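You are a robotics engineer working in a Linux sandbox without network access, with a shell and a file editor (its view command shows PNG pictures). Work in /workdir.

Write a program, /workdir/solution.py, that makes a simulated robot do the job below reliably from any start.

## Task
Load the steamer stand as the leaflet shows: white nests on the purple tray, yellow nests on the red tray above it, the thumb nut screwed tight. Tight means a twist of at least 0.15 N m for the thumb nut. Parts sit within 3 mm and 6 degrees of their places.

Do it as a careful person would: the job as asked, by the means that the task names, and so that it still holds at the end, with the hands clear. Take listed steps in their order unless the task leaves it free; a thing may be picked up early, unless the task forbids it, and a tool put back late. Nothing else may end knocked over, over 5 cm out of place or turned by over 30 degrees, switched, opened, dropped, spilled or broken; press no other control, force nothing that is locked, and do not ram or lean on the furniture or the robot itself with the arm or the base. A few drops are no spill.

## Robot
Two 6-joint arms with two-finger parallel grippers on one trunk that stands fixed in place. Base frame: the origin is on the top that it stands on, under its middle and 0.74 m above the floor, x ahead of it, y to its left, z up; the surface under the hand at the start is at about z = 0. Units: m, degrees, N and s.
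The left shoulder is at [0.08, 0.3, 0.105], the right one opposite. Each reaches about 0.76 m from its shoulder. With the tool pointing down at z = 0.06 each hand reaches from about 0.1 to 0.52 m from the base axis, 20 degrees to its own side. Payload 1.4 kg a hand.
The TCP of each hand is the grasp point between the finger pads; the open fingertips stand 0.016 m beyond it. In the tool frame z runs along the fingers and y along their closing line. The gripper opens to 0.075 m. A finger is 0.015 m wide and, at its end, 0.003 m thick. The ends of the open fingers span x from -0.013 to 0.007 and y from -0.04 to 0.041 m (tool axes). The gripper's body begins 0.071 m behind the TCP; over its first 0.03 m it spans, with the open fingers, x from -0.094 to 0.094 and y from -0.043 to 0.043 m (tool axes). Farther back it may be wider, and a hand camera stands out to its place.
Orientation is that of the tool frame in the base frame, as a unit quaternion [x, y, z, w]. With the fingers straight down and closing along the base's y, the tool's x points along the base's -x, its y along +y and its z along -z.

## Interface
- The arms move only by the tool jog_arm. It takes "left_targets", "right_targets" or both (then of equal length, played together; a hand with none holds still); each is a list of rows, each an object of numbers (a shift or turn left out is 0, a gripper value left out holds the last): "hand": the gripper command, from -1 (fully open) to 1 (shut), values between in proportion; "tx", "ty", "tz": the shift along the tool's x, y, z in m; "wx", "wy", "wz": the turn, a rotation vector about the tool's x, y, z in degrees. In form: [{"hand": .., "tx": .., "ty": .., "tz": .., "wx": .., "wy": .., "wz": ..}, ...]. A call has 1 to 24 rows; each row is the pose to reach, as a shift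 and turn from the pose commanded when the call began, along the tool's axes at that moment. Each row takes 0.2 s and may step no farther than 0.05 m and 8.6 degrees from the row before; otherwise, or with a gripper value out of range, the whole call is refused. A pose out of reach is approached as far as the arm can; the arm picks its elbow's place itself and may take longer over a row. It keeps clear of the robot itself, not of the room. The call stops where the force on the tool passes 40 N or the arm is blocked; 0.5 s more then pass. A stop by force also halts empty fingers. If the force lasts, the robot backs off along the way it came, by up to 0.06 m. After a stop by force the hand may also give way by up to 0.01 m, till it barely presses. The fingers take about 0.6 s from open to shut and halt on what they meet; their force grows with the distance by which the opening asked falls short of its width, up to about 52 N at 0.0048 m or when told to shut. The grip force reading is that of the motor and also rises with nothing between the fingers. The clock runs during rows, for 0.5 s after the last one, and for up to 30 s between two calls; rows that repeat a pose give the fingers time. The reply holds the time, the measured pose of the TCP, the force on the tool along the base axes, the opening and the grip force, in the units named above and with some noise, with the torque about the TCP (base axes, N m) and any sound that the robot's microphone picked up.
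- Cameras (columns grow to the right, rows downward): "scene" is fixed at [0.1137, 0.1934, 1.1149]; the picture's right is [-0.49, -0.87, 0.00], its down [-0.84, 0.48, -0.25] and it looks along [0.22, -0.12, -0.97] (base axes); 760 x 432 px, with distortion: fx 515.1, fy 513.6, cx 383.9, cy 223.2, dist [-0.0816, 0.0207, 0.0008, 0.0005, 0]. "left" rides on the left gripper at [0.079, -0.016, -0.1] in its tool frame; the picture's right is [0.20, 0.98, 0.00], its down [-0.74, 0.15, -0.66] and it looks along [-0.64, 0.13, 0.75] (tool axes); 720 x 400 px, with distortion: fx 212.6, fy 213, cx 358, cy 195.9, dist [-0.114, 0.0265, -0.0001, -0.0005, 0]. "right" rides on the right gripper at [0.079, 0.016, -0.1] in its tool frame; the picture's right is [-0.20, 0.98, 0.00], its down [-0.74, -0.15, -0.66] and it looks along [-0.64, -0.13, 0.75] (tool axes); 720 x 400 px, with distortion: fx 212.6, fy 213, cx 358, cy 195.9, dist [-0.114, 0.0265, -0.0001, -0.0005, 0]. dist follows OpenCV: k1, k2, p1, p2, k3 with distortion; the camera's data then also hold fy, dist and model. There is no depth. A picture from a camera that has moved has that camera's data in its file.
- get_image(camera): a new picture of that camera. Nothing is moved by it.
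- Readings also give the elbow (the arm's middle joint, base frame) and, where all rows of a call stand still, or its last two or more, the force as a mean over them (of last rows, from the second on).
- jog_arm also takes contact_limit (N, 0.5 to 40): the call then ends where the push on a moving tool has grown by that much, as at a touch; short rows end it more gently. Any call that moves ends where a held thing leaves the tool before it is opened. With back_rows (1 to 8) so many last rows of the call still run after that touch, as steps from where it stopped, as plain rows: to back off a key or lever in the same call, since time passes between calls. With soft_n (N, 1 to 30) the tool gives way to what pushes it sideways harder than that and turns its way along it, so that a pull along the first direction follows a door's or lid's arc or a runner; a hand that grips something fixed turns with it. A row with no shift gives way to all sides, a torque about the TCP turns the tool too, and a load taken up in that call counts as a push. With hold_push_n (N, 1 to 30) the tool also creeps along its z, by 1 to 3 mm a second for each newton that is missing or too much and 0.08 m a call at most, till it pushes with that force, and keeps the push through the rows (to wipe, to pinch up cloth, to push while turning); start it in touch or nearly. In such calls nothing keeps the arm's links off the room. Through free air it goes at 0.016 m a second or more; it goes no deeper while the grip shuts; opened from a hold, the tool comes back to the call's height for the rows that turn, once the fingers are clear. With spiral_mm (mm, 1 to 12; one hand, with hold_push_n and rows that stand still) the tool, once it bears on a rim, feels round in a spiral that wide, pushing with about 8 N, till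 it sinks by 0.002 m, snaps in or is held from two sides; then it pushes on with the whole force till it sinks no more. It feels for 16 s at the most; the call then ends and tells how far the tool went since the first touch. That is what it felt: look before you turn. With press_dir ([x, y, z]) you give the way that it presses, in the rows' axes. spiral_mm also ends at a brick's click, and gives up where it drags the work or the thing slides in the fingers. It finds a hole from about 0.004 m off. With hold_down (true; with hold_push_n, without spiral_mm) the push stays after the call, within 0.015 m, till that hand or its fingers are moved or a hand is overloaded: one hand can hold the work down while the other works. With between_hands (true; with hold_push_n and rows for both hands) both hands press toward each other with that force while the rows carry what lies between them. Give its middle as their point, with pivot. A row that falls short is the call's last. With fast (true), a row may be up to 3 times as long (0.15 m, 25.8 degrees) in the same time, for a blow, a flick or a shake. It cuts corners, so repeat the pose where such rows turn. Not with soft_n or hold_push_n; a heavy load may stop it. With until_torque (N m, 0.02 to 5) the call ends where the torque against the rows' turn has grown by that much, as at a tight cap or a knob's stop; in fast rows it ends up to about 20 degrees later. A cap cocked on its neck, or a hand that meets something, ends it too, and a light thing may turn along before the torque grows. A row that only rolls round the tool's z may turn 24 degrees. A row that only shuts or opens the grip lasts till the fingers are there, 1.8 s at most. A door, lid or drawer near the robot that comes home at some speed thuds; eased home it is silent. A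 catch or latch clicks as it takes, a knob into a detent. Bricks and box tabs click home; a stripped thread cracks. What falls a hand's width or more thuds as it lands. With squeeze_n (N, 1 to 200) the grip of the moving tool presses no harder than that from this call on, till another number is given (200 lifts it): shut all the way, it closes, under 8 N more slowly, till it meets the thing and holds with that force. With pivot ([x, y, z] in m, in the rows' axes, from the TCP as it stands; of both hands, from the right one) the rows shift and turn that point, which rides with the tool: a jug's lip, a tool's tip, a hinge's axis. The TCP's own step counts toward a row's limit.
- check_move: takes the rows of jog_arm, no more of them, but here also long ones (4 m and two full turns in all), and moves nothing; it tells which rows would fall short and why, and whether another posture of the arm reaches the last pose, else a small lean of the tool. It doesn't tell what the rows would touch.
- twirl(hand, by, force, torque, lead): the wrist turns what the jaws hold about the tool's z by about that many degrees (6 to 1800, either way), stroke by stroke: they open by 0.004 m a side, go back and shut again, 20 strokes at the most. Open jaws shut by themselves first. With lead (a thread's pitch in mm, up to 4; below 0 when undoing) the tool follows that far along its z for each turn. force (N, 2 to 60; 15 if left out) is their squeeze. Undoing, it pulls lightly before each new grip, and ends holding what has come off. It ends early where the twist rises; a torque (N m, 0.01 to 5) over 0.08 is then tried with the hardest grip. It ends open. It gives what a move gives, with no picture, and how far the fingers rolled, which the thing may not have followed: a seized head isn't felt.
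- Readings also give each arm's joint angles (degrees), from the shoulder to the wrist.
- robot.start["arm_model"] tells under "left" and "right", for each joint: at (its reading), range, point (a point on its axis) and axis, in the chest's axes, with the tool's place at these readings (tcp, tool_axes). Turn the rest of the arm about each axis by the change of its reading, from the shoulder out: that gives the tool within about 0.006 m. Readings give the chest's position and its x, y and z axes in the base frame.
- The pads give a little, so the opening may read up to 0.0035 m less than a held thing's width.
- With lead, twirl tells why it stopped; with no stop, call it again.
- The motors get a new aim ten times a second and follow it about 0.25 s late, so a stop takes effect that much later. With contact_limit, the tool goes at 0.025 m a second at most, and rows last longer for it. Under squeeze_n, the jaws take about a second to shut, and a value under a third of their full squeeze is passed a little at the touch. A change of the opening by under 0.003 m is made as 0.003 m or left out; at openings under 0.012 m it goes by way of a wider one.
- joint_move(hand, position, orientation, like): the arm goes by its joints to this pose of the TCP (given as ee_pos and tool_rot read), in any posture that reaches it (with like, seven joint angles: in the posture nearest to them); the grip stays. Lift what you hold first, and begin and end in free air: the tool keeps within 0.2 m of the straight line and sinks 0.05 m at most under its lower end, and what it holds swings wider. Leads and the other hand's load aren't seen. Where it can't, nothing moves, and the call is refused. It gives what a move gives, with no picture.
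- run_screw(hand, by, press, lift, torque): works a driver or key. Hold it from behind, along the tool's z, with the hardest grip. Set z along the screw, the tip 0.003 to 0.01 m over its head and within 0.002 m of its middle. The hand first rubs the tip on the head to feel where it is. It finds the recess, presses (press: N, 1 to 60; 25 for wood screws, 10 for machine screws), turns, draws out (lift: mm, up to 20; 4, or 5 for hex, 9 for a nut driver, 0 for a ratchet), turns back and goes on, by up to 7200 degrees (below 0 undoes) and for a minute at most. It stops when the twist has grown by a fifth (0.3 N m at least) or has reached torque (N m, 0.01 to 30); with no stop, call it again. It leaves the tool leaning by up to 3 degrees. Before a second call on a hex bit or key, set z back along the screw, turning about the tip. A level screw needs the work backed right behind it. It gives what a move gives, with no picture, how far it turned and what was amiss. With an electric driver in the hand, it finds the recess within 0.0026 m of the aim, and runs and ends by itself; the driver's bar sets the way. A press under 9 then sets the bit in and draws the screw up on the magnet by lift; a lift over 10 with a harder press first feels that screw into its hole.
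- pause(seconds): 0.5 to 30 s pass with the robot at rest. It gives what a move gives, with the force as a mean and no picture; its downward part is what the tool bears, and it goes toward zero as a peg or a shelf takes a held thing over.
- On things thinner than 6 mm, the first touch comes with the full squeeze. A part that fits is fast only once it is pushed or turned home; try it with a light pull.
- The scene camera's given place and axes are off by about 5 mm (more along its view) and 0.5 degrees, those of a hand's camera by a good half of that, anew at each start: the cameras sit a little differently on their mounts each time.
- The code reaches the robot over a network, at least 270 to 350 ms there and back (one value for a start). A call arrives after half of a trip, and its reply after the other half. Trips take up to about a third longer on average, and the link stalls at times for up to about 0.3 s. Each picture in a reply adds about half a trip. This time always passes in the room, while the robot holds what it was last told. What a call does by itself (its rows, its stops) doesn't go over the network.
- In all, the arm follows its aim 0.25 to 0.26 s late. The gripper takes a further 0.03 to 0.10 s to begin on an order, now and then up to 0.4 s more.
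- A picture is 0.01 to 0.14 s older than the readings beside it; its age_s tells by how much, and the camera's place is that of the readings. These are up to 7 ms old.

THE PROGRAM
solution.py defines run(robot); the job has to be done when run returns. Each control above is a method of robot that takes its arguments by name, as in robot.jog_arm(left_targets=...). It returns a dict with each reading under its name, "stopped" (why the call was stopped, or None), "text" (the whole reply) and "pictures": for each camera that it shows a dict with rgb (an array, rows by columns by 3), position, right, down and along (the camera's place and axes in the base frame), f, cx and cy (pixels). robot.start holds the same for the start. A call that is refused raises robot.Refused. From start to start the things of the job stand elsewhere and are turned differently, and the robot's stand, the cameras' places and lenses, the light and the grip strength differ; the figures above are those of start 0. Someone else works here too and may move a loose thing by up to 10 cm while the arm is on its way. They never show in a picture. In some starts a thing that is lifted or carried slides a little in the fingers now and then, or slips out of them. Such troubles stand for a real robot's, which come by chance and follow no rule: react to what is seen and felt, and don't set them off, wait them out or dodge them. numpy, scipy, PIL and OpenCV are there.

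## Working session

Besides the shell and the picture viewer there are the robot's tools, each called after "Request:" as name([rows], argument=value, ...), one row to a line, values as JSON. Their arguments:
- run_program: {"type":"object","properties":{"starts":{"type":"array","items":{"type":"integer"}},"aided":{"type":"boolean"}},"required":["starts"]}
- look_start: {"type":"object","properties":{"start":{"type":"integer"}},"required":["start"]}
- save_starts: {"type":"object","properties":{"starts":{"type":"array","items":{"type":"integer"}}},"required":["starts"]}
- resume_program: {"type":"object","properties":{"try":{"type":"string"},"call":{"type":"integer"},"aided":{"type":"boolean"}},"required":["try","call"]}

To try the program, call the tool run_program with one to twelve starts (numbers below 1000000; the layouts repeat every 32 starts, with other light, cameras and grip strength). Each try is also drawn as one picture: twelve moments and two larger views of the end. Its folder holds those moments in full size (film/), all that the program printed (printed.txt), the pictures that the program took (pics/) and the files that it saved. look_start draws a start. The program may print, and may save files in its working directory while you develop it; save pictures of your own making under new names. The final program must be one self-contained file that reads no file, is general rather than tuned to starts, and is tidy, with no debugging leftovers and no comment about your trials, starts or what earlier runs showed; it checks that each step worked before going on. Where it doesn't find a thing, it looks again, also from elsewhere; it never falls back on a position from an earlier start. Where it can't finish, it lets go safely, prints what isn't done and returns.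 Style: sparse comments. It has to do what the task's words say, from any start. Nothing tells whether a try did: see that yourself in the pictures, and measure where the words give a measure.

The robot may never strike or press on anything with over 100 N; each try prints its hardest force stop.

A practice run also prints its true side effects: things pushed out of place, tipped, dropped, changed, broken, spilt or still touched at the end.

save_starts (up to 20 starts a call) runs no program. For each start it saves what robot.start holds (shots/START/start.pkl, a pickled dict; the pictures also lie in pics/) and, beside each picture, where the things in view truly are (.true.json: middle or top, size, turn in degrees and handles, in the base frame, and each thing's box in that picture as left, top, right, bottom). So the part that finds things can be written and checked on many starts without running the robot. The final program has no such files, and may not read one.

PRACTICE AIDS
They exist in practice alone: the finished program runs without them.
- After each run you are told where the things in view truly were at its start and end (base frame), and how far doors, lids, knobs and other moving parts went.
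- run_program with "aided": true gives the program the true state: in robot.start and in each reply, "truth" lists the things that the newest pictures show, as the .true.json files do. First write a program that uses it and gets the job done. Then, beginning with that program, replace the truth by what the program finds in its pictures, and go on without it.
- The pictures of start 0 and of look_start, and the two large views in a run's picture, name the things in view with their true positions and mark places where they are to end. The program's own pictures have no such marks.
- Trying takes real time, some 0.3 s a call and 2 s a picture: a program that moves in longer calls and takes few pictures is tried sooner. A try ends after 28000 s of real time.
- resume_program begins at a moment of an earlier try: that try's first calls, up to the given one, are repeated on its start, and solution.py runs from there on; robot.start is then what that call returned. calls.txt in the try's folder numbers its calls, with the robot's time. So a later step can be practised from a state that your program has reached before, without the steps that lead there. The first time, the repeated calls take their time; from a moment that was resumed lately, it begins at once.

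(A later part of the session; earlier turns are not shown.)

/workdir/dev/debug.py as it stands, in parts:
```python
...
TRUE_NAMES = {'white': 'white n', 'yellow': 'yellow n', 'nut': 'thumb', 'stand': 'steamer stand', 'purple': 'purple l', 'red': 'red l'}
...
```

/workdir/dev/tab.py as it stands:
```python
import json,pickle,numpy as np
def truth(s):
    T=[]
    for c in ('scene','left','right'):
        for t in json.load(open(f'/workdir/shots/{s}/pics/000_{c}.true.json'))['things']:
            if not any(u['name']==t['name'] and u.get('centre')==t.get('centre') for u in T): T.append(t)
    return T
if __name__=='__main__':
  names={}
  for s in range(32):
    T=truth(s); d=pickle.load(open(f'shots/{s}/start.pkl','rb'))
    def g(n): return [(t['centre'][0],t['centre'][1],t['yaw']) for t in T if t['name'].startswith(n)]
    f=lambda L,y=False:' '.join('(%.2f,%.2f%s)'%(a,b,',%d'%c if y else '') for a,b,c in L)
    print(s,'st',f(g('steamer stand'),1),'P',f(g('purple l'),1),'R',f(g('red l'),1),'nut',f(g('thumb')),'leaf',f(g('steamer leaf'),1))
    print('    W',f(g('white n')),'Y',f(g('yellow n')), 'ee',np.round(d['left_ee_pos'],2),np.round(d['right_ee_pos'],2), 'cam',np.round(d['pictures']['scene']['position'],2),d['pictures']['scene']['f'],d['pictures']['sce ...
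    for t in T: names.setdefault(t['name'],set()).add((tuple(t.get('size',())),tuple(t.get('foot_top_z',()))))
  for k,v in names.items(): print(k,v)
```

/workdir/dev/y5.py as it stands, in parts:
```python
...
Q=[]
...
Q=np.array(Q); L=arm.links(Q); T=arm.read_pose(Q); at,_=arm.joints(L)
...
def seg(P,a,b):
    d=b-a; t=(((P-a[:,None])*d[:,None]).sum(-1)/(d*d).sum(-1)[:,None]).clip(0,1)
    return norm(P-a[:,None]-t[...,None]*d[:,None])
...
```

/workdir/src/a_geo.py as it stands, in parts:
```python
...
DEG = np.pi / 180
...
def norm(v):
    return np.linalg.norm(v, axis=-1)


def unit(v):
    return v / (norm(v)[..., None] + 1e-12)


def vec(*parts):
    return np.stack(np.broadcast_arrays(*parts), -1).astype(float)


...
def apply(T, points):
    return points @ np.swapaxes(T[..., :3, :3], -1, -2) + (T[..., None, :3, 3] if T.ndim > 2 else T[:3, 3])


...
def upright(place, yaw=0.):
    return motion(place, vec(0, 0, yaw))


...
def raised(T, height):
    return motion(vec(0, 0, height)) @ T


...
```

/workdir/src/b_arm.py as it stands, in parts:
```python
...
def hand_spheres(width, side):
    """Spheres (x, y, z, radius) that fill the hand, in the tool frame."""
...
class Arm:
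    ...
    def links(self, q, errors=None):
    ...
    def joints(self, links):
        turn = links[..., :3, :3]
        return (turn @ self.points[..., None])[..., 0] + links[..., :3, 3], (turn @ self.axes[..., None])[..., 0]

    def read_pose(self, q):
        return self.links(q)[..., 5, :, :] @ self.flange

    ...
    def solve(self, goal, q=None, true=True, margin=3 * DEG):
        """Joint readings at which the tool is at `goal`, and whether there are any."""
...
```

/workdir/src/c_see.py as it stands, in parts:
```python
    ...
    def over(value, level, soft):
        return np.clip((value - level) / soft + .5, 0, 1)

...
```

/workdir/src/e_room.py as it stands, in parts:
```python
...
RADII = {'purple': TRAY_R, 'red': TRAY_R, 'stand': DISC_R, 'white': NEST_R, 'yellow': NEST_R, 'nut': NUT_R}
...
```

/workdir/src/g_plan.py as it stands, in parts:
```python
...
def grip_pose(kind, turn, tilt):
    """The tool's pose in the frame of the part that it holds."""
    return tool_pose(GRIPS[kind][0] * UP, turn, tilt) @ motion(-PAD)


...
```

```bash
cd /workdir && cat src/i_nut.py src/j_job.py dev/debug.py; cat dev/y6.py
```

```text
# ---------------------------------------------------------------- the thumb nut

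NUT_OPENING = 2 * NUT_R + .02


class Screwer(Handler):
    """The arms cannot point straight down at the stud, so a tilted hand swings round it, stroke by stroke."""

    def seat_nut(self, arm, seat):
        nut, tray = arm.load, seat.base
        turn = self.best_turn(arm, seat)

        def goal(height, aside=np.zeros(3)):
            return motion(aside) @ raised(seat.pose @ turn @ inverse(nut.held), height - seat.height)

        tray.mark = None
        self.check_hold(arm, self.approach(arm, tray, inverse(tray.pose) @ goal(STUD_Z + .018)))
        for aside in SEARCH:
            arm.hover(goal(STUD_Z - .001, aside), .008)
            self.check_hold(arm, self.confirm(arm, tray, .005))
            if self.start_on_stud(arm, goal(STUD_Z - .001, aside)):
                break
        else:
            raise Trouble('the thumb nut does not go over the stud')
        arm.glide(goal(THREAD_Z - .002), .02, free=False)
        arm.rest()
        self.let_go(arm, .002)
        seat.offset, nut.seat = raised(seat.offset, THREAD_Z - seat.height), seat
        self.stack.append(nut)
        self.nut_gap(self.confirm(arm, tray, .005))
        arm.glide(raised(arm.tool(), .02), width=NUT_OPENING)

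    def nut_gap(self, view):
        """How far the nut stands above the red tray's hub."""
        nut = self.all_of('nut')[0]
        fit = view.fit('nut', nut.pose, np.array([.0007, .0007, .003, DEG, DEG, .001]), (4, 3, 2, 2))
        if fit.good(.5, 20):
            nut.seat.offset[2, 3] = max(TRAY_H, (inverse(nut.seat.base.pose) @ view.pose @ fit.pose)[2, 3])
            self.update()
        note('gap', fit.found, fit.sought, '%.2f' % (((inverse(nut.seat.base.pose) @ view.pose @ fit.pose)[2, 3] - TRAY_H) * 1000), against_truth(self, nut), against_truth(self, self.top()))  #D
        return nut.seat.offset[2, 3] - TRAY_H

    def nut_grasp(self, heading, tilt):
        return upright(self.all_of('nut')[0].place) @ grip_pose('nut', heading, tilt)

    def best_swing(self):
        """The arm, tilt and first heading that give the longest clockwise stroke, and its angle."""
        nut, options = self.all_of('nut')[0], []
        for arm in self.arms.values():
            headings = bearing_of(nut.place - arm.base) + np.arange(80, -81, -5) * DEG
            tilts = TILTS[TILTS > 17 * DEG]
            costs = self.rate(arm, self.nut_grasp(headings, tilts[:, None]), .004, NUT_OPENING + .006, [nut, self.top()])
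            for tilt, row in zip(tilts, costs):
                fine = row < 1.6 + 5 * (1 - np.cos(tilt))
                for first, last in np.flatnonzero(np.diff(np.r_[0, fine, 0])).reshape(-1, 2):
                    if last - first > 6:
                        options.append((arm, tilt, headings[first], headings[first] - headings[last - 1]))
        if not options:
            raise Trouble('no hand can turn the thumb nut')
        return max(options, key=lambda option: option[3] - option[1])

    def swing(self, arm, start, angle, speed, **options):
        """Turn the tool from the pose `start` round the stud."""
        axis = self.top().place
        turns = upright(axis, np.linspace(0, angle, 3 + int(abs(angle) / (2 * DEG)))) @ motion(-axis)
        path, reached = arm.solve(turns @ start, margin=DEG)
        if not reached.all():
            raise OutOfReach(f'the {arm.name} arm cannot swing round the stud')
        arm.follow(path, speed, **options)

    def stroke(self, arm, tilt, heading, angle, speed, torque):
        """Take the nut from `heading` and turn it. Gives whether the twist rose to `torque`, and the gap before."""
        nut, here = self.all_of('nut')[0], heading_of(arm.tool())
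        self.swing(arm, self.nut_grasp(here, tilt), wrap(heading - here), .22)
        gap = self.nut_gap(self.confirm(arm, self.top(), .006))
        arm.settle(self.nut_grasp(heading, tilt), PAD, (.0015, .002, 2 * DEG), tries=2)
        arm.grip(0, 30)
        if arm.width < 2 * NUT_R - .006:
            self.lose(nut)
            raise Trouble('the thumb nut is not on the stud')
        resisted = False
        try:
            self.swing(arm, raised(arm.tool(), .002 * np.sign(angle)), angle, speed, free=False, until_torque=torque)
        except Resisted:
            resisted = True
        note('stroke', 'width %.1f' % (arm.width * 1000), 'turned %.0f' % (wrap(heading_of(arm.tool()) - heading) / DEG), resisted, arm.reply[arm.name + '_moment'], arm.reply[arm.name + '_ft_force'], against_truth(self, nut))  #D
        arm.grip(NUT_OPENING)
        if arm.adrift:
            arm.find_aim()
        return resisted, gap

    def tighten(self):
        """Run the nut down in quick strokes, then twist it slowly to twice the torque that counts as tight."""
        tray = self.top()
        arm, tilt, heading, angle = self.best_swing()
        note('swing', arm.name, np.array([tilt, heading, angle]) / DEG)  #D
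        middle = heading - angle / 2
        self.approach(arm, tray, inverse(tray.pose) @ raised(self.nut_grasp(middle, tilt), .025), NUT_OPENING)
        arm.glide(self.nut_grasp(middle, tilt))
        for _ in range(int(3600 * DEG / angle)):
            snug, gap = self.stroke(arm, tilt, heading, -angle, .2, .2)
            if snug and gap > .0025:
                print('the thumb nut binds before it is down; turning it back')
                self.stroke(arm, tilt, heading - angle, angle, .2, .4)
            elif snug and self.stroke(arm, tilt, middle + 12 * DEG, -24 * DEG, .042, .3)[0]:
                self.tight = True
                return arm.glide(raised(arm.tool(), .025))
        raise Trouble('the thumb nut does not come tight')


# ---------------------------------------------------------------- the job

ORDER = ('purple', 'white', 'red', 'yellow', 'nut')


class Job(Screwer):
    """The steps in the leaflet's order, each tried again when it goes wrong."""

    def __init__(self, robot):
        super().__init__(robot)
        self.ready = self.tight = self.checked = False

    def left_to_do(self):
        return [kind for kind in ORDER if sum(part.kind == kind for part in self.stack) < WANTED[kind]]

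    def still_holds(self, arm):
        part = arm.load
        if part is not None and arm.width < GRIPS[part.kind][1] - .005:
            print(f'the {NAMES[part.kind]} has slipped out of the hand')
            self.lose(part)
            arm.load = None
        return arm.load is not None

    def back_off(self, arm):
        """After a trouble, draw the hand straight up from whatever it is near."""
        if arm.adrift:
            arm.call('pause', seconds=1.)
            arm.find_aim()
        self.update()
        holds, place = self.still_holds(arm), arm.tool()[:3, 3]
        rise = .04 * (place[2] < .19 and self.room.clearance(arm, arm.q[None])[0] < .02)
        if holds and arm.load.is_tray and norm((place - self.top().place)[:2]) < .03:
            rise = STUD_Z + .012 - arm.load.place[2]
        if not holds and arm.width < WIDE_OPEN - .02:
            arm.grip(arm.width + .012)
        if rise > .003:
            try:
                arm.glide(raised(arm.tool(), rise), .04, free=False)
            except OutOfReach:
                arm.glide_shoulder(arm.lowered(arm.q, np.zeros(3), place[2] + rise)[1])

    def recover(self):
        """Get both hands empty and clear, and see how things stand."""
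        for arm in self.arms.values():
            self.back_off(arm)
        for arm in self.arms.values():
            self.put_aside(arm)
        self.take_stock()

    def put_aside(self, arm):
        part = arm.load
        if part is None:
            return
        self.find_hold(arm, self.look(arm.name))
        for seat in self.table_seats(part, part.home):
            grips = upright(np.zeros(3), TURNS) @ inverse(part.held)
            if np.isfinite(self.place_costs(arm, part.kind, seat, grips).min()):
                return self.set_down(arm, seat)
        raise Trouble(f'there is no place to put the {NAMES[part.kind]} down')

    def get_ready(self):
        self.search(['stand', 'purple', 'red'])
        view = self.take_stock()
        self.room.chart(view)
        for tray in self.all_of('purple') + self.all_of('red'):
            self.measure(view, tray)
        for arm in self.arms.values():
            self.calibrate(arm)
            self.park(arm)
        self.take_stock()
        self.ready = True

    def choose(self, kind):
        self.search(['stand', kind])
        for _ in range(4):
            arm, part, grip, seat = kind in ('purple', 'red') and self.make_room() or self.plan(kind)
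            if seat.base and part.is_tray:
                self.study_stand(arm)
                if self.left_to_do()[0] != kind:
                    raise Trouble('a nest is out of its ring')
                arm, part, grip, seat = self.plan(kind)
            try:
                part.home = part.place * [1, 1, 0]
                self.pick(arm, part, grip)
                return arm, seat
            except (Moved, OutOfReach):
                if arm.load is not None:
                    raise
                self.back_off(arm)
        raise Trouble(f'the {NAMES[kind]} keeps moving')

    def carry(self):
        """Bring the next part to its seat, or to where the other hand can take it."""
        arm, seat = self.choose(self.left_to_do()[0])
        if seat.base is None:
            self.set_down(arm, seat)
        elif arm.load.is_tray:
            self.seat_tray(arm, seat)
        else:
            put = self.seat_nut if arm.load.kind == 'nut' else self.seat_nest
            try:
                put(arm, seat)
            except Moved:
                self.back_off(arm)
                if arm.load is not None:
                    put(arm, seat)

    def check(self):
        """Look over the finished stand once more, and take the hands away."""
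        self.study_stand(min(self.arms.values(), key=lambda arm: norm(arm.tool()[:3, 3] - self.top().place)))
        for arm in self.arms.values():
            self.park(arm)
        self.checked = not self.left_to_do()

    def work(self):
        troubles = 0
        for _ in range(70):
            try:
                if troubles:
                    self.recover()
                elif not self.ready:
                    self.rise()
                if not self.ready:
                    self.get_ready()
                elif self.left_to_do():
                    self.carry()
                elif not self.tight:
                    self.tighten()
                else:
                    self.check()
                troubles = 0
                checkpoint(self, '%02d' % (len(self.stack) + self.tight))  #D
            except (Trouble, np.linalg.LinAlgError) as trouble:
                print(trouble)
                note('TROUBLE', trouble, traceback.format_exc().splitlines()[-7:-2:2])  #D
                troubles += 1
            if self.checked or troubles == 8:
                return

    def give_up(self):
        """Put down what is held and take the hands away, as far as that can be done."""
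        for arm in self.arms.values():
            for step in (self.back_off, self.put_aside, self.park):
                try:
                    step(arm)
                except Trouble as trouble:
                    print(trouble)
        undone = [f'the {NAMES[kind]} is not in place' for kind in self.left_to_do()]
        undone += ['the thumb nut is not tight'] * (not self.tight)
        print('Not done: ' + ('; '.join(undone) or 'the last look at the stand'))


def run(robot):
    job = Job(robot)
    try:
        job.work()
    finally:
        if job.checked:
            print('The stand is loaded and the thumb nut is tight.')
        else:
            job.give_up()


# ---- development only
import pickle, time, os, sys, traceback
np.set_printoptions(suppress=True, linewidth=200, precision=2)
DEV = {'truth': {}, 'log': [], 'notes': [], 'moves': [], 't': 0.}
TRUE_NAMES = {'white': 'white n', 'yellow': 'yellow n', 'nut': 'thumb', 'stand': 'steamer stand', 'purple': 'purple l', 'red': 'red l'}


def note(*words):
    DEV['notes'].append('%6.1f #%d ' % (DEV['t'], len(DEV['log'])) + ' '.join(str(w) for w in words))


def true_of(kind, place):
    L = [t for t in DEV['truth'].get('now', []) if t['name'].startswith(TRUE_NAMES[kind])]
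    return min(L, key=lambda t: norm(np.array(t['centre'])[:2] - place[:2])) if L else None


def against_truth(cell, part):
    t = true_of(part.kind, part.place)
    if t is None:
        return ''
    h = SHAPES[part.kind][-1][1] / 2
    return 'TRUE %s err %s yaw %.0f/%.0f tilt %s' % (t['centre'], (apply(part.pose, h * UP) - t['centre']) * 1000, t['yaw'], yaw_of(part.pose) / DEG, t.get('tilt'))


class Spy:
    def __init__(self, robot):
        self.inner, self.start, self.Refused = robot, robot.start, robot.Refused

    def __getattr__(self, name):
        if name.startswith('__') or name == 'inner':

        def call(**k):
            r = getattr(self.inner, name)(**k)
            DEV['t'] = r.get('t', DEV['t'])
            if r.get('truth'):
                DEV['truth']['now'] = r['truth']
            slim = dict(r)
            if r.get('pictures'):
                slim['pictures'] = {c: {**p, 'rgb': cv2.imencode('.png', p['rgb'])[1]} for c, p in r['pictures'].items()}
            DEV['log'].append((name, k, slim))
            extra = {a: b for a, b in r.items() if not a.startswith(('left_', 'right_', 'chest', 'left joints', 'right joints')) and a not in ('text', 'truth', 'pictures', 't', 'taken') and b}
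            if extra:
                note('  !', name, extra)
            return r
        return call


def checkpoint(cell, name):
    robots = cell.robot
    cell.robot = None
    for arm in cell.arms.values():
        arm.robot = None
    pickle.dump(dump_state(cell), open('state_%s.pkl' % name, 'wb'))
    cell.robot = robots
    for arm in cell.arms.values():
        arm.robot = robots
    note('CHECKPOINT', name, 'after call', len(DEV['log']))


class Keeper(pickle.Pickler):
    def reducer_override(self, obj):
        if isinstance(obj, type) and globals().get(obj.__name__) is obj and obj.__name__ in KEPT:
            return (eval, ('__import__("builtins").KEPT_CLASSES["%s"]' % obj.__name__,))
        return NotImplemented


KEPT = ('Screwer', 'Planner', 'Handler', 'Seat', 'Arm', 'Cell', 'Job', 'Part', 'Mark', 'Survey', 'Room', 'View', 'Fit')


def dump_state(cell):
    import io
    f = io.BytesIO()
    Keeper(f).dump(cell)
    return f.getvalue()


def restore(path, robot):
    import builtins
    builtins.KEPT_CLASSES = {k: globals().get(k) for k in KEPT}
    cell = pickle.loads(pickle.load(open(path, 'rb')))
    cell.robot = robot
    for arm in cell.arms.values():
        arm.robot = robot
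    return cell


def spied(body):
    def run(robot):
        spy = Spy(robot)
        try:
            body(spy)
        except BaseException:
            note(traceback.format_exc())
            print(traceback.format_exc()[-200:])
        open('notes.txt', 'w').write('\n'.join(DEV['notes']) + '\n')
        pickle.dump(DEV['moves'], open('moves.pkl', 'wb'))
        pickle.dump((robot.start, DEV['log']), open('log.pkl', 'wb'))
    return run
exec(open('/workdir/dev/y5.py').read().split('def terms')[0])
def box(C,half,top):
    d=vec(np.abs(C[...,0])-half[0],np.abs(C[...,1])-half[1],C[...,2]-top); return norm(d.clip(0))+d.max(-1).clip(None,0)
def terms(p,Q,width=.075):
    L=arm.links(Q); T=arm.read_pose(Q); at,_=arm.joints(L)
    bx,H0,R1,H1,d1,R2,d2,e2,Rc,cx,cy,cz,Rd,dx,dy,dz=p
    Hh=hand_spheres(width,arm.side); Hh[-1]=cx,-cy*arm.side,cz,Rc; Hh=np.vstack([Hh,[dx,-dy*arm.side,dz,Rd]])
    C=apply(T,Hh[:,:3]); fw=unit((at[:,1]-arm.base)*[1,1,0]); 
    a=box(C-arm.base,(bx,bx),H0)-Hh[:,3]
    side=norm((C-(arm.base+d1*fw)[:,None])[...,:2])-R1; over=C[...,2]-H1
    b=np.hypot(side.clip(0),over.clip(0))+np.maximum(side,over).clip(None,0)-Hh[:,3]
    n=unit(np.cross(np.cross(at[:,2]-at[:,1],fw),at[:,2]-at[:,1]))
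    u=seg(C,at[:,1]+d2*n,at[:,2]+e2*n)-R2-Hh[:,3]
    return a,b,u
def f(p,Q=Q,width=.075): return np.min([t.min(1) for t in terms(p,Q,width)],0)*1e3
np.set_printoptions(precision=1)
best=None
for s in range(14):
    p0=np.array([.045,.07,.05,.135,0.005,.037,.012,.012,.019,.079,.016,-.133,.018,.085,.016,-.1])+np.random.default_rng(s).normal(0,.005,16)*(s>0)
    r=least_squares(lambda p:np.r_[f(p),(p-p0)*100],p0,loss='soft_l1',f_scale=2,x_scale=.01)
    if best is None or r.cost<best.cost: best=r; print(r.x*1e3,r.cost,np.percentile(f(r.x),[0,5,25,50,75,95,100]))
tt=terms(best.x,Q); res=f(best.x)
for i in np.argsort(-np.abs(res))[:10]:
    k=np.argmin([t[i].min() for t in tt]); j=tt[k][i].argmin(); print('%.0f'%res[i],k,H[j][:3]*1e3 if j<len(H) else 'cam2',(Q[i]/DEG).round(),(T[i,:3,3]-arm.base)*1e3)
for kind,r,width in (('nut',.078,.055),('nut',.078,.075),('nut',.094,.055),('yellow',.091,.075)):
    print(kind,r,width)
    for tilt in range(-35,1,5):
        turns=np.arange(-110,111,5)*DEG
        G=upright(arm.base+[r,0,0])@grip_pose(kind,turns,tilt*DEG)
        q,ok=arm.solve(G,true=False); q2,ok2=arm.solve(raised(G,.04),q,true=False)
        g=np.where(ok&ok2,np.minimum(f(best.x,q,width),f(best.x,q2,width)),-99); print('   ',tilt,'%.0f at %.0f'%(g.max(),turns[g.argmax()]/DEG),(q[g.argmax()]/DEG).round())
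```

```bash
cd /workdir && ps aux | grep y6 | head -3; kill -- -$(cat /tmp/bash_jobs.1000/44a9db24a6d9/pid); cat dev/y5.py; cat dev/x5.py; cat dev/lib.py dev/replay.py dev/v2.py
```

```text
agent     5170  0.0  0.0   4320  2648 ?        S    13:50   0:00 grep y6
import re
exec(open('/workdir/dev/lib.py').read())
from scipy.optimize import least_squares
st,log=pickle.load(open('runs/021_start10/log.pkl','rb')); arm=Arm(Fake(st),'right')
o=pickle.load(open('runs/021_start10/probe.pkl','rb'))
Q=[]
for A,B,t in o:
    m=re.search(r"row 2 \(row 2: the arm would meet the robot's body; short by ([\d.]+) m",t)
    if not m or 'row 1' in t: continue
    T=B.copy(); T[:3,3]+=unit(A[:3,3]-B[:3,3])*float(m.group(1))
    q,ok=arm.solve(T,true=False,margin=0)
    if ok: Q.append(q)
Q=np.array(Q); L=arm.links(Q); T=arm.read_pose(Q); at,_=arm.joints(L)
print(arm.points-arm.base, arm.at/DEG)
H=hand_spheres(.075,arm.side)
def seg(P,a,b):
    d=b-a; t=(((P-a[:,None])*d[:,None]).sum(-1)/(d*d).sum(-1)[:,None]).clip(0,1)
    return norm(P-a[:,None]-t[...,None]*d[:,None])
def terms(p):
    R1,H1,d1,R2,d2,Rc,cz,cx,Rr=p
    Hh=H.copy(); Hh[-1,3]=Rc; Hh[-1,2]+=cz; Hh[-1,0]+=cx; Hh[Hh[:,2]==-.075,3]=Rr
    C=apply(T,Hh[:,:3]); fw=unit((at[:,1]-arm.base)*[1,1,0]); 
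    side=norm((C-(arm.base+d1*fw)[:,None])[...,:2])-R1; over=C[...,2]-H1
    b=np.hypot(side.clip(0),over.clip(0))+np.maximum(side,over).clip(None,0)-Hh[:,3]
    n=np.cross(np.cross(at[:,2]-at[:,1],fw),at[:,2]-at[:,1]); n=unit(n)
    u=seg(C,at[:,1]+d2*n,at[:,2]+d2*n)-R2-Hh[:,3]
    return b,u
def f(p):
    b,u=terms(p); return np.minimum(b.min(1),u.min(1))*1e3
np.set_printoptions(precision=1)
best=None
for s in range(6):
    p0=np.array([.058,.14,0,.042,0,.023,0,0,.013])+np.random.default_rng(s).normal(0,.004,9)*(s>0)
    r=least_squares(f,p0,loss='soft_l1',f_scale=2,x_scale=.01); print(r.x*1e3,r.cost,np.percentile(r.fun,[0,5,25,50,75,95,100]))
    if best is None or r.cost<best.cost: best=r
b,u=terms(best.x); res=best.fun
for i in np.argsort(-np.abs(res))[:14]:
    w=(b if b[i].min()<u[i].min() else u)[i]; print('%.0f'%res[i],'base' if b[i].min()<u[i].min() else 'upper',H[w.argmin()][:3]*1e3,(Q[i]/DEG).round(),(T[i,:3,3]-arm.base)*1e3)
def run(robot):
    c = Job(robot)
    c.rise()
    arm = c.arms['right']
    arm.follow(np.linspace(arm.q, arm.solve(tool_pose(arm.base + [.25, 0, .16], 0, 10 * DEG))[0], 60), .2)
    arm.find_aim()
    here = arm.read_pose(arm.aim)
    rng = np.random.default_rng(1)
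    out = []
    for i in range(260):
        bearing, z, tilt, roll = rng.uniform([-40 * DEG, .012, -30 * DEG, -112 * DEG], [40 * DEG, .14, 35 * DEG, 112 * DEG])
        if i % 2: z = rng.uniform(.012, .06)
        A = tool_pose(arm.base + .22 * polar(bearing) + z * UP, bearing + roll, tilt)
        B = tool_pose(arm.base + .05 * polar(bearing) + z * UP, bearing + roll, tilt)
        if not arm.solve(A, true=False)[1]: continue
        T = inverse(here) @ np.array([A, B])
        steps = np.c_[T[:, :3, 3], Rotation.from_matrix(T[:, :3, :3]).as_rotvec(degrees=True)]
        rows = [dict(zip(('tx', 'ty', 'tz', 'wx', 'wy', 'wz'), step.tolist())) for step in steps]
        try:
            r = robot.inner.check_move(right_targets=rows)
            out.append((A, B, r['text']))
        except robot.Refused as e:
            out.append((A, B, str(e)))
    pickle.dump(out, open('probe.pkl', 'wb'))
import glob,pickle,json,sys,time
for f in sorted(glob.glob('/workdir/src/[a-y]_*.py')): exec(compile(open(f).read(),f,'exec'))
exec(open('/workdir/dev/debug.py').read())
class Fake:
    def __init__(s,start): s.start=start
def overlay(view,curves,box=None,k=3,pad=12,flip=None):
    im=cv2.resize(view.rgb[...,::-1].clip(0,255).astype(np.uint8),None,fx=k,fy=k,interpolation=cv2.INTER_CUBIC)
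    U=[view.pixels(P) for P in curves]
    for uv in U:
        for u in uv: cv2.circle(im,tuple(np.round((u+.5)*k-.5).astype(int).tolist()),1,(0,255,0),-1)
    if box is None: U=np.vstack(U); box=np.r_[U.min(0)-pad,U.max(0)+pad]
    b=(np.clip(box,0,2000)*k).astype(int); im=im[b[1]:b[3],b[0]:b[2]]
    return cv2.rotate(im,cv2.ROTATE_180) if view.name!='scene' and im.size else im
def sheet(ims,out='/workdir/dev/m1.png',cols=4,size=(400,300)):
    M=np.zeros((-(-len(ims)//cols)*size[1],cols*size[0],3),np.uint8)
    for n,im in enumerate(ims):
        if not im.size: continue
        s=min(size[0]/im.shape[1],size[1]/im.shape[0]); im=cv2.resize(im,(max(1,int(im.shape[1]*s)),max(1,int(im.shape[0]*s))),interpolation=cv2.INTER_AREA if s<1 else cv2.INTER_CUBIC)
        M[n//cols*size[1]:,n%cols*size[0]:][:im.shape[0],:im.shape[1]]=im
    cv2.imwrite(out,M)
def edgepts(view,edges,T): return apply(T,edges(apply(inverse(T),view.pose[:3,3]))[0])
def loadviews(f='/workdir/dev/views.pkl'):
    for s,d,t,w in pickle.load(open(f,'rb')):
        v=View.__new__(View); v.__dict__=d; yield s,v,t,w
# replay(run, upto) -> (namespace, job): runs the run's own solution.py on its logged replies
import pickle, cv2, numpy as np, sys
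class Done(BaseException): pass
class Replay:
    class Refused(Exception): pass
    def __init__(s, run, upto):
        s.start, s.log = pickle.load(open(f'/workdir/runs/{run}/log.pkl', 'rb')); s.n, s.upto = 0, min(upto, len(s.log))
    def __getattr__(s, name):
        if name.startswith('__'): raise AttributeError(name)
        def call(**k):
            if s.n >= s.upto: raise Done()
            n, kk, r = s.log[s.n]
            if n != name:
                if name == 'joint_move': raise s.Refused('replayed')
                print('diverged at', s.n, name, n); raise Done()
            s.n += 1
            r = dict(r)
            if r.get('pictures'): r['pictures'] = {c: {**p, 'rgb': cv2.imdecode(p['rgb'], 1)} for c, p in r['pictures'].items()}
            return r
        return call
def replay(run, upto, current=False):
    ns = {'__name__': 'sol'}
    exec(compile(open('/workdir/solution.py' if current else f'/workdir/runs/{run}/solution.py').read(), 'sol', 'exec'), ns)
    ns['checkpoint'] = lambda *a: None
    job = ns['Job'](ns['Spy'](Replay(run, upto)))
    try: job.work()
    except Done: pass
    return ns, job
def chartpic(ns, job, view):
    MX, MY = ns['MAP_X'], ns['MAP_Y']
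    rgb, valid = view.plan(MX, MY, 0); im = rgb.clip(0, 255).astype(np.uint8)[..., ::-1].copy(); im[~valid] //= 3
    cells = ns['vec'](MX[:, None], MY, 0)
    im = cv2.resize(im, None, fx=2, fy=2)
    for m, c in ((job.room.clutter < 0, (255, 0, 0)), (job.room.leaflet_gap(cells) < 0, (0, 0, 255))):
        cs, _ = cv2.findContours(cv2.resize(m.astype(np.uint8), None, fx=2, fy=2), cv2.RETR_LIST, cv2.CHAIN_APPROX_NONE); cv2.drawContours(im, cs, -1, c, 1)
    for p in job.parts:
        cv2.circle(im, (int((p.place[1] - MY[0]) * 400), int((p.place[0] - MX[0]) * 400)), int(p.radius * 400), (0, 255, 0), 1)
    return cv2.rotate(im, cv2.ROTATE_180)
exec(open('/workdir/dev/lib.py').read())
sys.path.insert(0,'/workdir/dev')
from tab import truth
for s in map(int,sys.argv[1:]):
    st=pickle.load(open(f'/workdir/shots/{s}/start.pkl','rb'))
    c=Planner(Fake(st)); T=truth(s)
    for k,n in TRUE_NAMES.items():
        for t in T:
            if t['name'].startswith(n) and not any(norm(p.place[:2]-t['centre'][:2])<.005 for p in c.parts): c.parts.append(Part(k,upright([*t['centre'][:2],0],t['yaw']*DEG)))
    v=View('scene',st['pictures']['scene'],np.zeros(6),c.survey.scene)
    for arm in c.arms.values():
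        arm.q=arm.solve(motion(st[arm.name+'_ee_pos'],Rotation.from_quat(st[arm.name+'_tool_rot']).as_rotvec()))[0]
        ce,r=arm.spheres(arm.q); v.cover(ce,r+.025); v.cover(arm.base + vec(0, np.linspace(-.08, .08, 5), 0), [.05] * 5)
    v.rgb*=v.wood_gains().astype(np.float32); c.room.chart(v)
    out=[]; t0=time.time(); n=0
    try:
      for kind in ('purple','white','red','yellow','nut'):
        while c.loose(kind):
            arm,part,grip,seat=kind in ('purple', 'red') and c.make_room() or c.plan(kind); n+=1
            tilt=np.arcsin(-grip[2,0])/DEG
            out.append('%s:%s%d(%s)%s'%(part.kind[0],arm.name[0].upper(),round(tilt),DEV['notes'][-1].split('cost ')[1].split()[0],'' if seat.base else '>T'))
            part.pose=seat.pose
            if seat.base: part.seat=seat; c.stack.append(part)
            if n>25: raise Trouble('loop')
    except Trouble as e: out.append(str(e))
    out+=['['+n.split('hemmed in')[1]+']' for n in DEV['notes'] if 'hemmed' in n]; DEV['notes'].clear()
    print(s,' '.join(out),'%.1fs'%(time.time()-t0),flush=True)
```

```bash
cd /workdir && cat > dev/y6.py <<'E'
exec(open('/workdir/dev/y5.py').read().split('def terms')[0])
def box(C,half,top):
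    d=vec(np.abs(C[...,0])-half[0],np.abs(C[...,1])-half[1],C[...,2]-top); return norm(d.clip(0))+d.max(-1).clip(None,0)
def prep(Q,width=.075):
    L=arm.links(Q); T=arm.read_pose(Q); at,_=arm.joints(L)
    Hh=hand_spheres(width,arm.side)[:-1]; C=apply(T,Hh[:,:3])
    fw=unit((at[:,1]-arm.base)*[1,1,0]); n=unit(np.cross(np.cross(at[:,2]-at[:,1],fw),at[:,2]-at[:,1]))
    d=np.minimum(seg(C,at[:,1],at[:,2]),seg(C,at[:,1]*[1,1,0],at[:,1]))-Hh[:,3]
    k=np.argsort(d,1)[:,:25]
    return T,at,np.take_along_axis(C,k[...,None],1),Hh[k,3],fw,n,Hh[k]
def terms(p,P):
    T,at,C,r,fw,n,_=P
    bx,H0,R1,H1,d1,R2,d2,e2,Rc,cx,cy,cz,Rd,dx,dy,dz=p
    C=np.concatenate([C,apply(T,np.array([[cx,-cy*arm.side,cz],[dx,-dy*arm.side,dz]]))],1); r=np.c_[r,np.tile([Rc,Rd],(len(r),1))]
    a=box(C-arm.base,(bx,bx),H0)-r
    side=norm((C-(arm.base+d1*fw)[:,None])[...,:2])-R1; over=C[...,2]-H1
    b=np.hypot(side.clip(0),over.clip(0))+np.maximum(side,over).clip(None,0)-r
    u=seg(C,at[:,1]+d2*n,at[:,2]+e2*n)-R2-r
    return a,b,u
P=prep(Q)
def f(p,P=P): return np.min([t.min(1) for t in terms(p,P)],0)*1e3
np.set_printoptions(precision=1)
best=None
print(len(Q))
for s in range(20):
    p0=np.array([.045,.07,.05,.135,0.005,.037,.012,.012,.019,.079,.016,-.133,.018,.085,.016,-.1])+np.random.default_rng(s).normal(0,.005,16)*(s>0)
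    r=least_squares(lambda p:np.r_[f(p),(p-p0)*100],p0,loss='soft_l1',f_scale=2,x_scale=.01,max_nfev=60)
    if best is None or r.cost<best.cost: best=r; print(r.x*1e3,r.cost,np.percentile(f(r.x),[0,5,25,50,75,95,100]),flush=True)
tt=terms(best.x,P); res=f(best.x)
for i in np.argsort(-np.abs(res))[:10]:
    k=np.argmin([t[i].min() for t in tt]); j=tt[k][i].argmin(); print('%.0f'%res[i],k,P[6][i,j,:3]*1e3 if j<25 else 'cam%d'%(j-24),(Q[i]/DEG).round(),(T[i,:3,3]-arm.base)*1e3)
print('which', np.bincount(np.argmin([t.min(1) for t in tt],0)))
for kind,r,width in (('nut',.078,.055),('nut',.078,.075),('nut',.094,.055),('yellow',.091,.075)):
    print(kind,r,width)
    for tilt in range(-35,1,5):
        turns=np.arange(-110,111,5)*DEG
        G=upright(arm.base+[r,0,0])@grip_pose(kind,turns,tilt*DEG)
        q,ok=arm.solve(G,true=False); q2,ok2=arm.solve(raised(G,.04),q,true=False)
        g=np.where(ok&ok2,np.minimum(f(best.x,prep(q,width)),f(best.x,prep(q2,width))),-99); print('   ',tilt,'%.0f at %.0f'%(g.max(),turns[g.argmax()]/DEG),(q[g.argmax()]/DEG).round())
E
time timeout 400 python dev/y6.py
```

```text
[[0.   0.   0.06]
 [0.02 0.   0.11]
 [0.14 0.   0.34]
 [0.39 0.   0.36]
 [0.42 0.   0.29]
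 [0.38 0.   0.25]] [ 0.4  25.86 73.66 81.58 89.29  0.81]
244
[  52.    64.6   60.8  132.6   -8.7   36.    14.8  -27.8   18.2   83.9   17.3 -114.7    2.3   73.4    8.  -120. ] 670.6807482204863 [-12.5  -4.9  -1.5  -0.2   1.6   4.9  16.6]
[  52.5   63.5   55.4  134.3   -1.7   35.2   15.7  -24.    18.6   83.1   17.2 -115.8    2.    85.8    7.  -100.4] 670.6042305155286 [-13.   -5.1  -1.5  -0.2   1.6   5.   16.1]
[  53.1   61.2   50.9  133.7    2.4   37.2   13.4  -35.8   18.1   84.3   18.3 -112.2   13.2   76.8    8.5 -123. ] 654.4715135442405 [-13.7  -5.1  -1.5  -0.1   1.4   5.   15.4]
[  50.6   65.4   59.8  135.    -9.    36.2   14.6  -25.1   13.7   88.5   13.4 -116.6    5.    87.4   31.9 -107.7] 627.0125842608645 [-11.2  -3.8  -1.5  -0.2   1.5   4.8  18. ]
18 0 [  4.3 -39.2  14. ] [-53.  -6. 141.  60.  84.  21.] [ 92.  -67.4  18. ]
16 0 [  4.3 -39.2  14. ] [-52. -19. 139.  67.  86.  25.] [ 88.5 -65.3  50.1]
14 0 [ -6.  -49.5 -53. ] [-65.  -8. 146.  56.  69.  54.] [131.3 -63.9  21.1]
12 2 cam1 [-48.  -4. 139.  64.  85.  14.] [ 84.4 -59.1  27.2]
-11 0 [  4.3 -39.2  14. ] [-27.  -9. 143.  67.  86.  11.] [ 72.8 -13.   32.7]
11 0 cam1 [ 20. -39. 156.  32. 106.  25.] [186.4  36.8  26.4]
-10 0 [  4.3 -39.2  14. ] [-36. -13. 144.  66.  83.  21.] [ 80.1 -12.2  32.2]
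10 2 [-20.4 -53.5 -75. ] [-67. -23. 146.  60.  79.  73.] [117.  -89.   35.2]
9 1 cam2 [ 53. -14. 144.  58.  96. -35.] [100.8  63.2  19.8]
-9 1 [  4.3 -39.2  14. ] [ -8. -13. 147.  63.  83.  21.] [70.3 26.2 20.4]
which [ 21  18 205]
nut 0.078 0.055
    -35 5 at -30 [-19.  10. 137.  68.  84.   9.]
    -30 3 at -35 [-22.   3. 140.  66.  83.  12.]
    -25 4 at -35 [-21.  -3. 142.  65.  84.  13.]
    -20 4 at -35 [-20.  -9. 144.  64.  85.  14.]
    -15 2 at -35 [-19. -15. 146.  63.  86.  16.]
    -10 0 at -30 [-15. -21. 148.  63.  87.  15.]
    -5 -4 at -35 [-15. -28. 150.  63.  88.  20.]
    0 -7 at -35 [-12. -34. 152.  63.  90.  23.]
nut 0.078 0.075
    -35 3 at -25 [-16.  10. 136.  68.  85.   7.]
    -30 0 at -30 [-19.   4. 139.  67.  84.  10.]
    -25 0 at -30 [-18.  -2. 141.  65.  85.  11.]
    -20 -1 at -30 [-17.  -8. 143.  64.  86.  12.]
    -15 -1 at -30 [-16. -14. 146.  63.  86.  14.]
    -10 0 at -30 [-15. -21. 148.  63.  87.  15.]
    -5 -3 at -35 [-15. -28. 150.  63.  88.  20.]
    0 -7 at -35 [-12. -34. 152.  63.  90.  23.]
nut 0.094 0.055
    -35 19 at -35 [-21.  12. 134.  68.  82.  12.]
    -30 18 at -40 [-23.   6. 137.  66.  82.  15.]
    -25 17 at -40 [-22.  -0. 139.  65.  82.  16.]
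    -20 15 at -40 [-21.  -6. 141.  63.  84.  18.]
    -15 12 at -35 [-17. -11. 143.  62.  85.  18.]
    -10 10 at -35 [-15. -17. 145.  61.  87.  19.]
    -5 5 at -40 [-15. -24. 148.  61.  88.  25.]
    0 1 at -40 [-12. -30. 150.  60.  90.  28.]
yellow 0.091 0.075
    -35 13 at -30 [-18.  12. 134.  68.  83.  10.]
    -30 12 at -30 [-17.   6. 136.  67.  84.  11.]
    -25 11 at -35 [-19.   0. 139.  65.  84.  14.]
    -20 11 at -35 [-18.  -6. 142.  63.  84.  16.]
    -15 11 at -35 [-17. -12. 144.  62.  85.  17.]
    -10 8 at -35 [-16. -18. 146.  61.  87.  19.]
    -5 3 at -40 [-16. -25. 148.  61.  88.  24.]
    0 -1 at -40 [-13. -31. 150.  60.  90.  27.]
real	0m19.889s
user	0m19.575s
sys	0m0.161s
```

```bash
cd /workdir && grep -n "out of reach\|refused\|TROUBLE\|chosen" runs/020_start10/notes.txt | cut -c1-420 | head -30; grep -n "out of reach\|refused\|TROUBLE" runs/020_start6/notes.txt | cut -c1-420 | head -30; cat > dev/y7.py <<'E'
exec(open('/workdir/dev/lib.py').read())
sys.path.insert(0,'/workdir/dev')
from tab import truth
for s in range(32):
    for t in truth(s):
        for side in (1,-1):
            d=np.array(t['centre'][:2])-[.08,.3*side]
            k=[k for k,n in TRUE_NAMES.items() if t['name'].startswith(n)]
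            if k and norm(d)-RADII[k[0]]<.095: print(s,t['name'],side,(d*1000).round(),'r %.0f'%(norm(d)*1000))
E
python dev/y7.py
```

```text
83: 128.3 #53 chosen purple right tilt 40 cost 4.3 [0.28 0.05 0.  ] -> [ 0.33 -0.21  0.03]
98: 151.8 #63 chosen purple right tilt 35 cost 4.4 [0.28 0.05 0.  ] -> [ 0.33 -0.21  0.03]
145: 223.0 #99 chosen white right tilt 30 cost 1.6 [0.5  0.03 0.  ] -> [ 0.28 -0.23  0.04]
184: 279.6 #127 chosen white right tilt -5 cost 1.3 [ 0.5  -0.09  0.  ] -> [ 0.35 -0.27  0.04]
220: 334.4 #153 chosen white right tilt -5 cost 1.8 [ 0.51 -0.18  0.  ] -> [ 0.39 -0.2   0.04]
270: 409.2 #193 chosen white left tilt 35 cost 1.9 [0.58 0.08 0.  ] -> [ 0.32 -0.16  0.04]
309: 469.0 #222 chosen red right tilt 20 cost 2.6 [ 0.22 -0.57  0.  ] -> [ 0.34 -0.21  0.08]
326: 490.2 #230 chosen red right tilt 20 cost 2.5 [ 0.22 -0.57  0.  ] -> [ 0.34 -0.21  0.08]
370: 555.5 #263 chosen yellow right tilt 5 cost 0.1 [ 0.43 -0.49  0.  ] -> [ 0.28 -0.23  0.09]
407: 607.2 #288 chosen yellow right tilt 5 cost 0.3 [ 0.45 -0.37  0.  ] -> [ 0.35 -0.27  0.09]
442: 647.9 #312 chosen yellow right tilt 30 cost 1.4 [ 0.5  -0.62  0.  ] -> [ 0.39 -0.2   0.09]
476: 690.6 #336 chosen yellow right tilt -10 cost 2.2 [ 0.49 -0.28  0.  ] -> [ 0.32 -0.16  0.09]
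514: 756.5 #365 chosen nut right tilt -10 cost 7.1 [ 0.16 -0.31  0.  ] -> [ 0.34 -0.21  0.13]
519: 773.5 #370   ! jog_arm {'right hand out of reach, approached as far as the arm can': "row 5 (row 5: the arm would meet the robot's body; short by 0.006 m and 1.0 degrees)"}
520: 773.5 #370 TROUBLE the right arm stopped: right hand out of reach, approached as far as the arm can ['    ~~~~~~~~~~^^^^^^^^^^^^^^^^^^^^^^^^^^^^^^^^^^^^^^^^^^^^^^^^^^^^^^^^^^^^^^^', '    self.send(np.vstack([aims, aims[-1], self.ahead(Q[-1])]), width, **options)', '  File "solution.py", line 282, in send']
521: 777.8 #373   ! jog_arm {'right hand out of reach, approached as far as the arm can': "row 1 (row 1: the arm would meet the robot's body; short by 0.009 m and 1.0 degrees)"}
522: 777.8 #373 TROUBLE the right arm stopped: right hand out of reach, approached as far as the arm can ['    ~~~~~~~~~~~^^^^^^^^^^^^^^^^^^^^^^^^^^^^^^^^^^^^^', '    self.send(np.vstack([aims, aims[-1], self.ahead(Q[-1])]), width, **options)', '  File "solution.py", line 282, in send']
523: 779.7 #374 TROUBLE the right arm refused: it found no way there; nothing moved ["    self.call('joint_move', hand=self.name, position=T[:3, 3].tolist(),", '              orientation=Rotation.from_matrix(T[:3, :3]).as_quat().tolist())', '  File "solution.py", line 252, in call']
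524: 782.1 #375 TROUBLE the right arm refused: it found no way there; nothing moved ["    self.call('joint_move', hand=self.name, position=T[:3, 3].tolist(),", '              orientation=Rotation.from_matrix(T[:3, :3]).as_quat().tolist())', '  File "solution.py", line 252, in call']
525: 786.7 #378   ! jog_arm {'right hand out of reach, approached as far as the arm can': "row 1 (row 1: the arm would meet the robot's body; short by 0.013 m and 1.0 degrees)"}
526: 786.7 #378 TROUBLE the right arm stopped: right hand out of reach, approached as far as the arm can ['    ~~~~~~~~~~~^^^^^^^^^^^^^^^^^^^^^^^^^^^^^^^^^^^^^', '    self.send(np.vstack([aims, aims[-1], self.ahead(Q[-1])]), width, **options)', '  File "solution.py", line 282, in send']
527: 790.8 #381   ! jog_arm {'right hand out of reach, approached as far as the arm can': "row 1 (row 1: the arm would meet the robot's body; short by 0.013 m and 1.0 degrees)"}
528: 790.8 #381 TROUBLE the right arm stopped: right hand out of reach, approached as far as the arm can ['    ~~~~~~~~~~~^^^^^^^^^^^^^^^^^^^^^^^^^^^^^^^^^^^^^', '    self.send(np.vstack([aims, aims[-1], self.ahead(Q[-1])]), width, **options)', '  File "solution.py", line 282, in send']
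529: 794.9 #384   ! jog_arm {'right hand out of reach, approached as far as the arm can': "row 1 (row 1: the arm would meet the robot's body; short by 0.013 m and 1.0 degrees)"}
530: 794.9 #384 TROUBLE the right arm stopped: right hand out of reach, approached as far as the arm can ['    ~~~~~~~~~~~^^^^^^^^^^^^^^^^^^^^^^^^^^^^^^^^^^^^^', '    self.send(np.vstack([aims, aims[-1], self.ahead(Q[-1])]), width, **options)', '  File "solution.py", line 282, in send']
531: 799.1 #387   ! jog_arm {'right hand out of reach, approached as far as the arm can': "row 1 (row 1: the arm would meet the robot's body; short by 0.013 m and 1.0 degrees)"}
532: 799.1 #387 TROUBLE the right arm stopped: right hand out of reach, approached as far as the arm can ['    ~~~~~~~~~~~^^^^^^^^^^^^^^^^^^^^^^^^^^^^^^^^^^^^^', '    self.send(np.vstack([aims, aims[-1], self.ahead(Q[-1])]), width, **options)', '  File "solution.py", line 282, in send']
533: 803.4 #390   ! jog_arm {'right hand out of reach, approached as far as the arm can': "row 1 (row 1: the arm would meet the robot's body; short by 0.013 m and 1.0 degrees)"}
369: 511.0 #256 TROUBLE the right arm stopped: stopped in row 6 (right hand): the held thing left the tool; the commanded pose is now the measured one ['    ~~~~~~~~~~~^^^^^^^^^^^^^^^^^^^^^^^^^^^^^^^^^^^^^', '    self.send(np.vstack([aims, aims[-1], self.ahead(Q[-1])]), width, **options)', '  File "solution.py", line 282, in send']
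468: 630.0 #324   ! jog_arm {'right hand out of reach, approached as far as the arm can': "row 1 (row 1: the arm would meet the robot's body; short by 0.004 m and 1.0 degrees)"}
469: 630.0 #324 TROUBLE the right arm stopped: right hand out of reach, approached as far as the arm can ['    ~~~~~~~~~~^^^^^^^^^^^^^^^^^^^^^^^^^^^^^^^^^^^^^^^^^^^^^^^^^^^^^^^^^^^^^^^', '    self.send(np.vstack([aims, aims[-1], self.ahead(Q[-1])]), width, **options)', '  File "solution.py", line 282, in send']
470: 633.9 #327   ! jog_arm {'right hand out of reach, approached as far as the arm can': "row 1 (row 1: the arm would meet the robot's body; short by 0.009 m and 0.0 degrees)"}
471: 633.9 #327 TROUBLE the right arm stopped: right hand out of reach, approached as far as the arm can ['    ~~~~~~~~~~~^^^^^^^^^^^^^^^^^^^^^^^^^^^^^^^^^^^^^', '    self.send(np.vstack([aims, aims[-1], self.ahead(Q[-1])]), width, **options)', '  File "solution.py", line 282, in send']
472: 637.8 #330   ! jog_arm {'right hand out of reach, approached as far as the arm can': "row 1 (row 1: the arm would meet the robot's body; short by 0.006 m and 0.0 degrees)"}
473: 637.8 #330 TROUBLE the right arm stopped: right hand out of reach, approached as far as the arm can ['    ~~~~~~~~~~~^^^^^^^^^^^^^^^^^^^^^^^^^^^^^^^^^^^^^', '    self.send(np.vstack([aims, aims[-1], self.ahead(Q[-1])]), width, **options)', '  File "solution.py", line 282, in send']
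0 thumb nut 1 [103. -36.] r 109
1 purple lined steaming tray 1 [171. -35.] r 175
1 red lined steaming tray -1 [168.  14.] r 169
2 red lined steaming tray -1 [156. -43.] r 162
3 purple lined steaming tray 1 [171.   8.] r 171
5 thumb nut -1 [90. 27.] r 94
6 yellow noodle nest -1 [90. 15.] r 91
10 thumb nut -1 [78. -7.] r 78
12 yellow noodle nest 1 [ 83. -76.] r 113
15 purple lined steaming tray 1 [158.  25.] r 160
17 purple lined steaming tray 1 [ 82. 172.] r 191
19 purple lined steaming tray 1 [190. -13.] r 190
20 purple lined steaming tray 1 [170.  75.] r 186
21 steamer stand -1 [130. 102.] r 165
23 thumb nut -1 [ 85. -26.] r 89
26 purple lined steaming tray 1 [144.  84.] r 167
27 purple lined steaming tray 1 [170. -62.] r 181
27 red lined steaming tray -1 [178. -70.] r 191
28 thumb nut -1 [96.  1.] r 96
```

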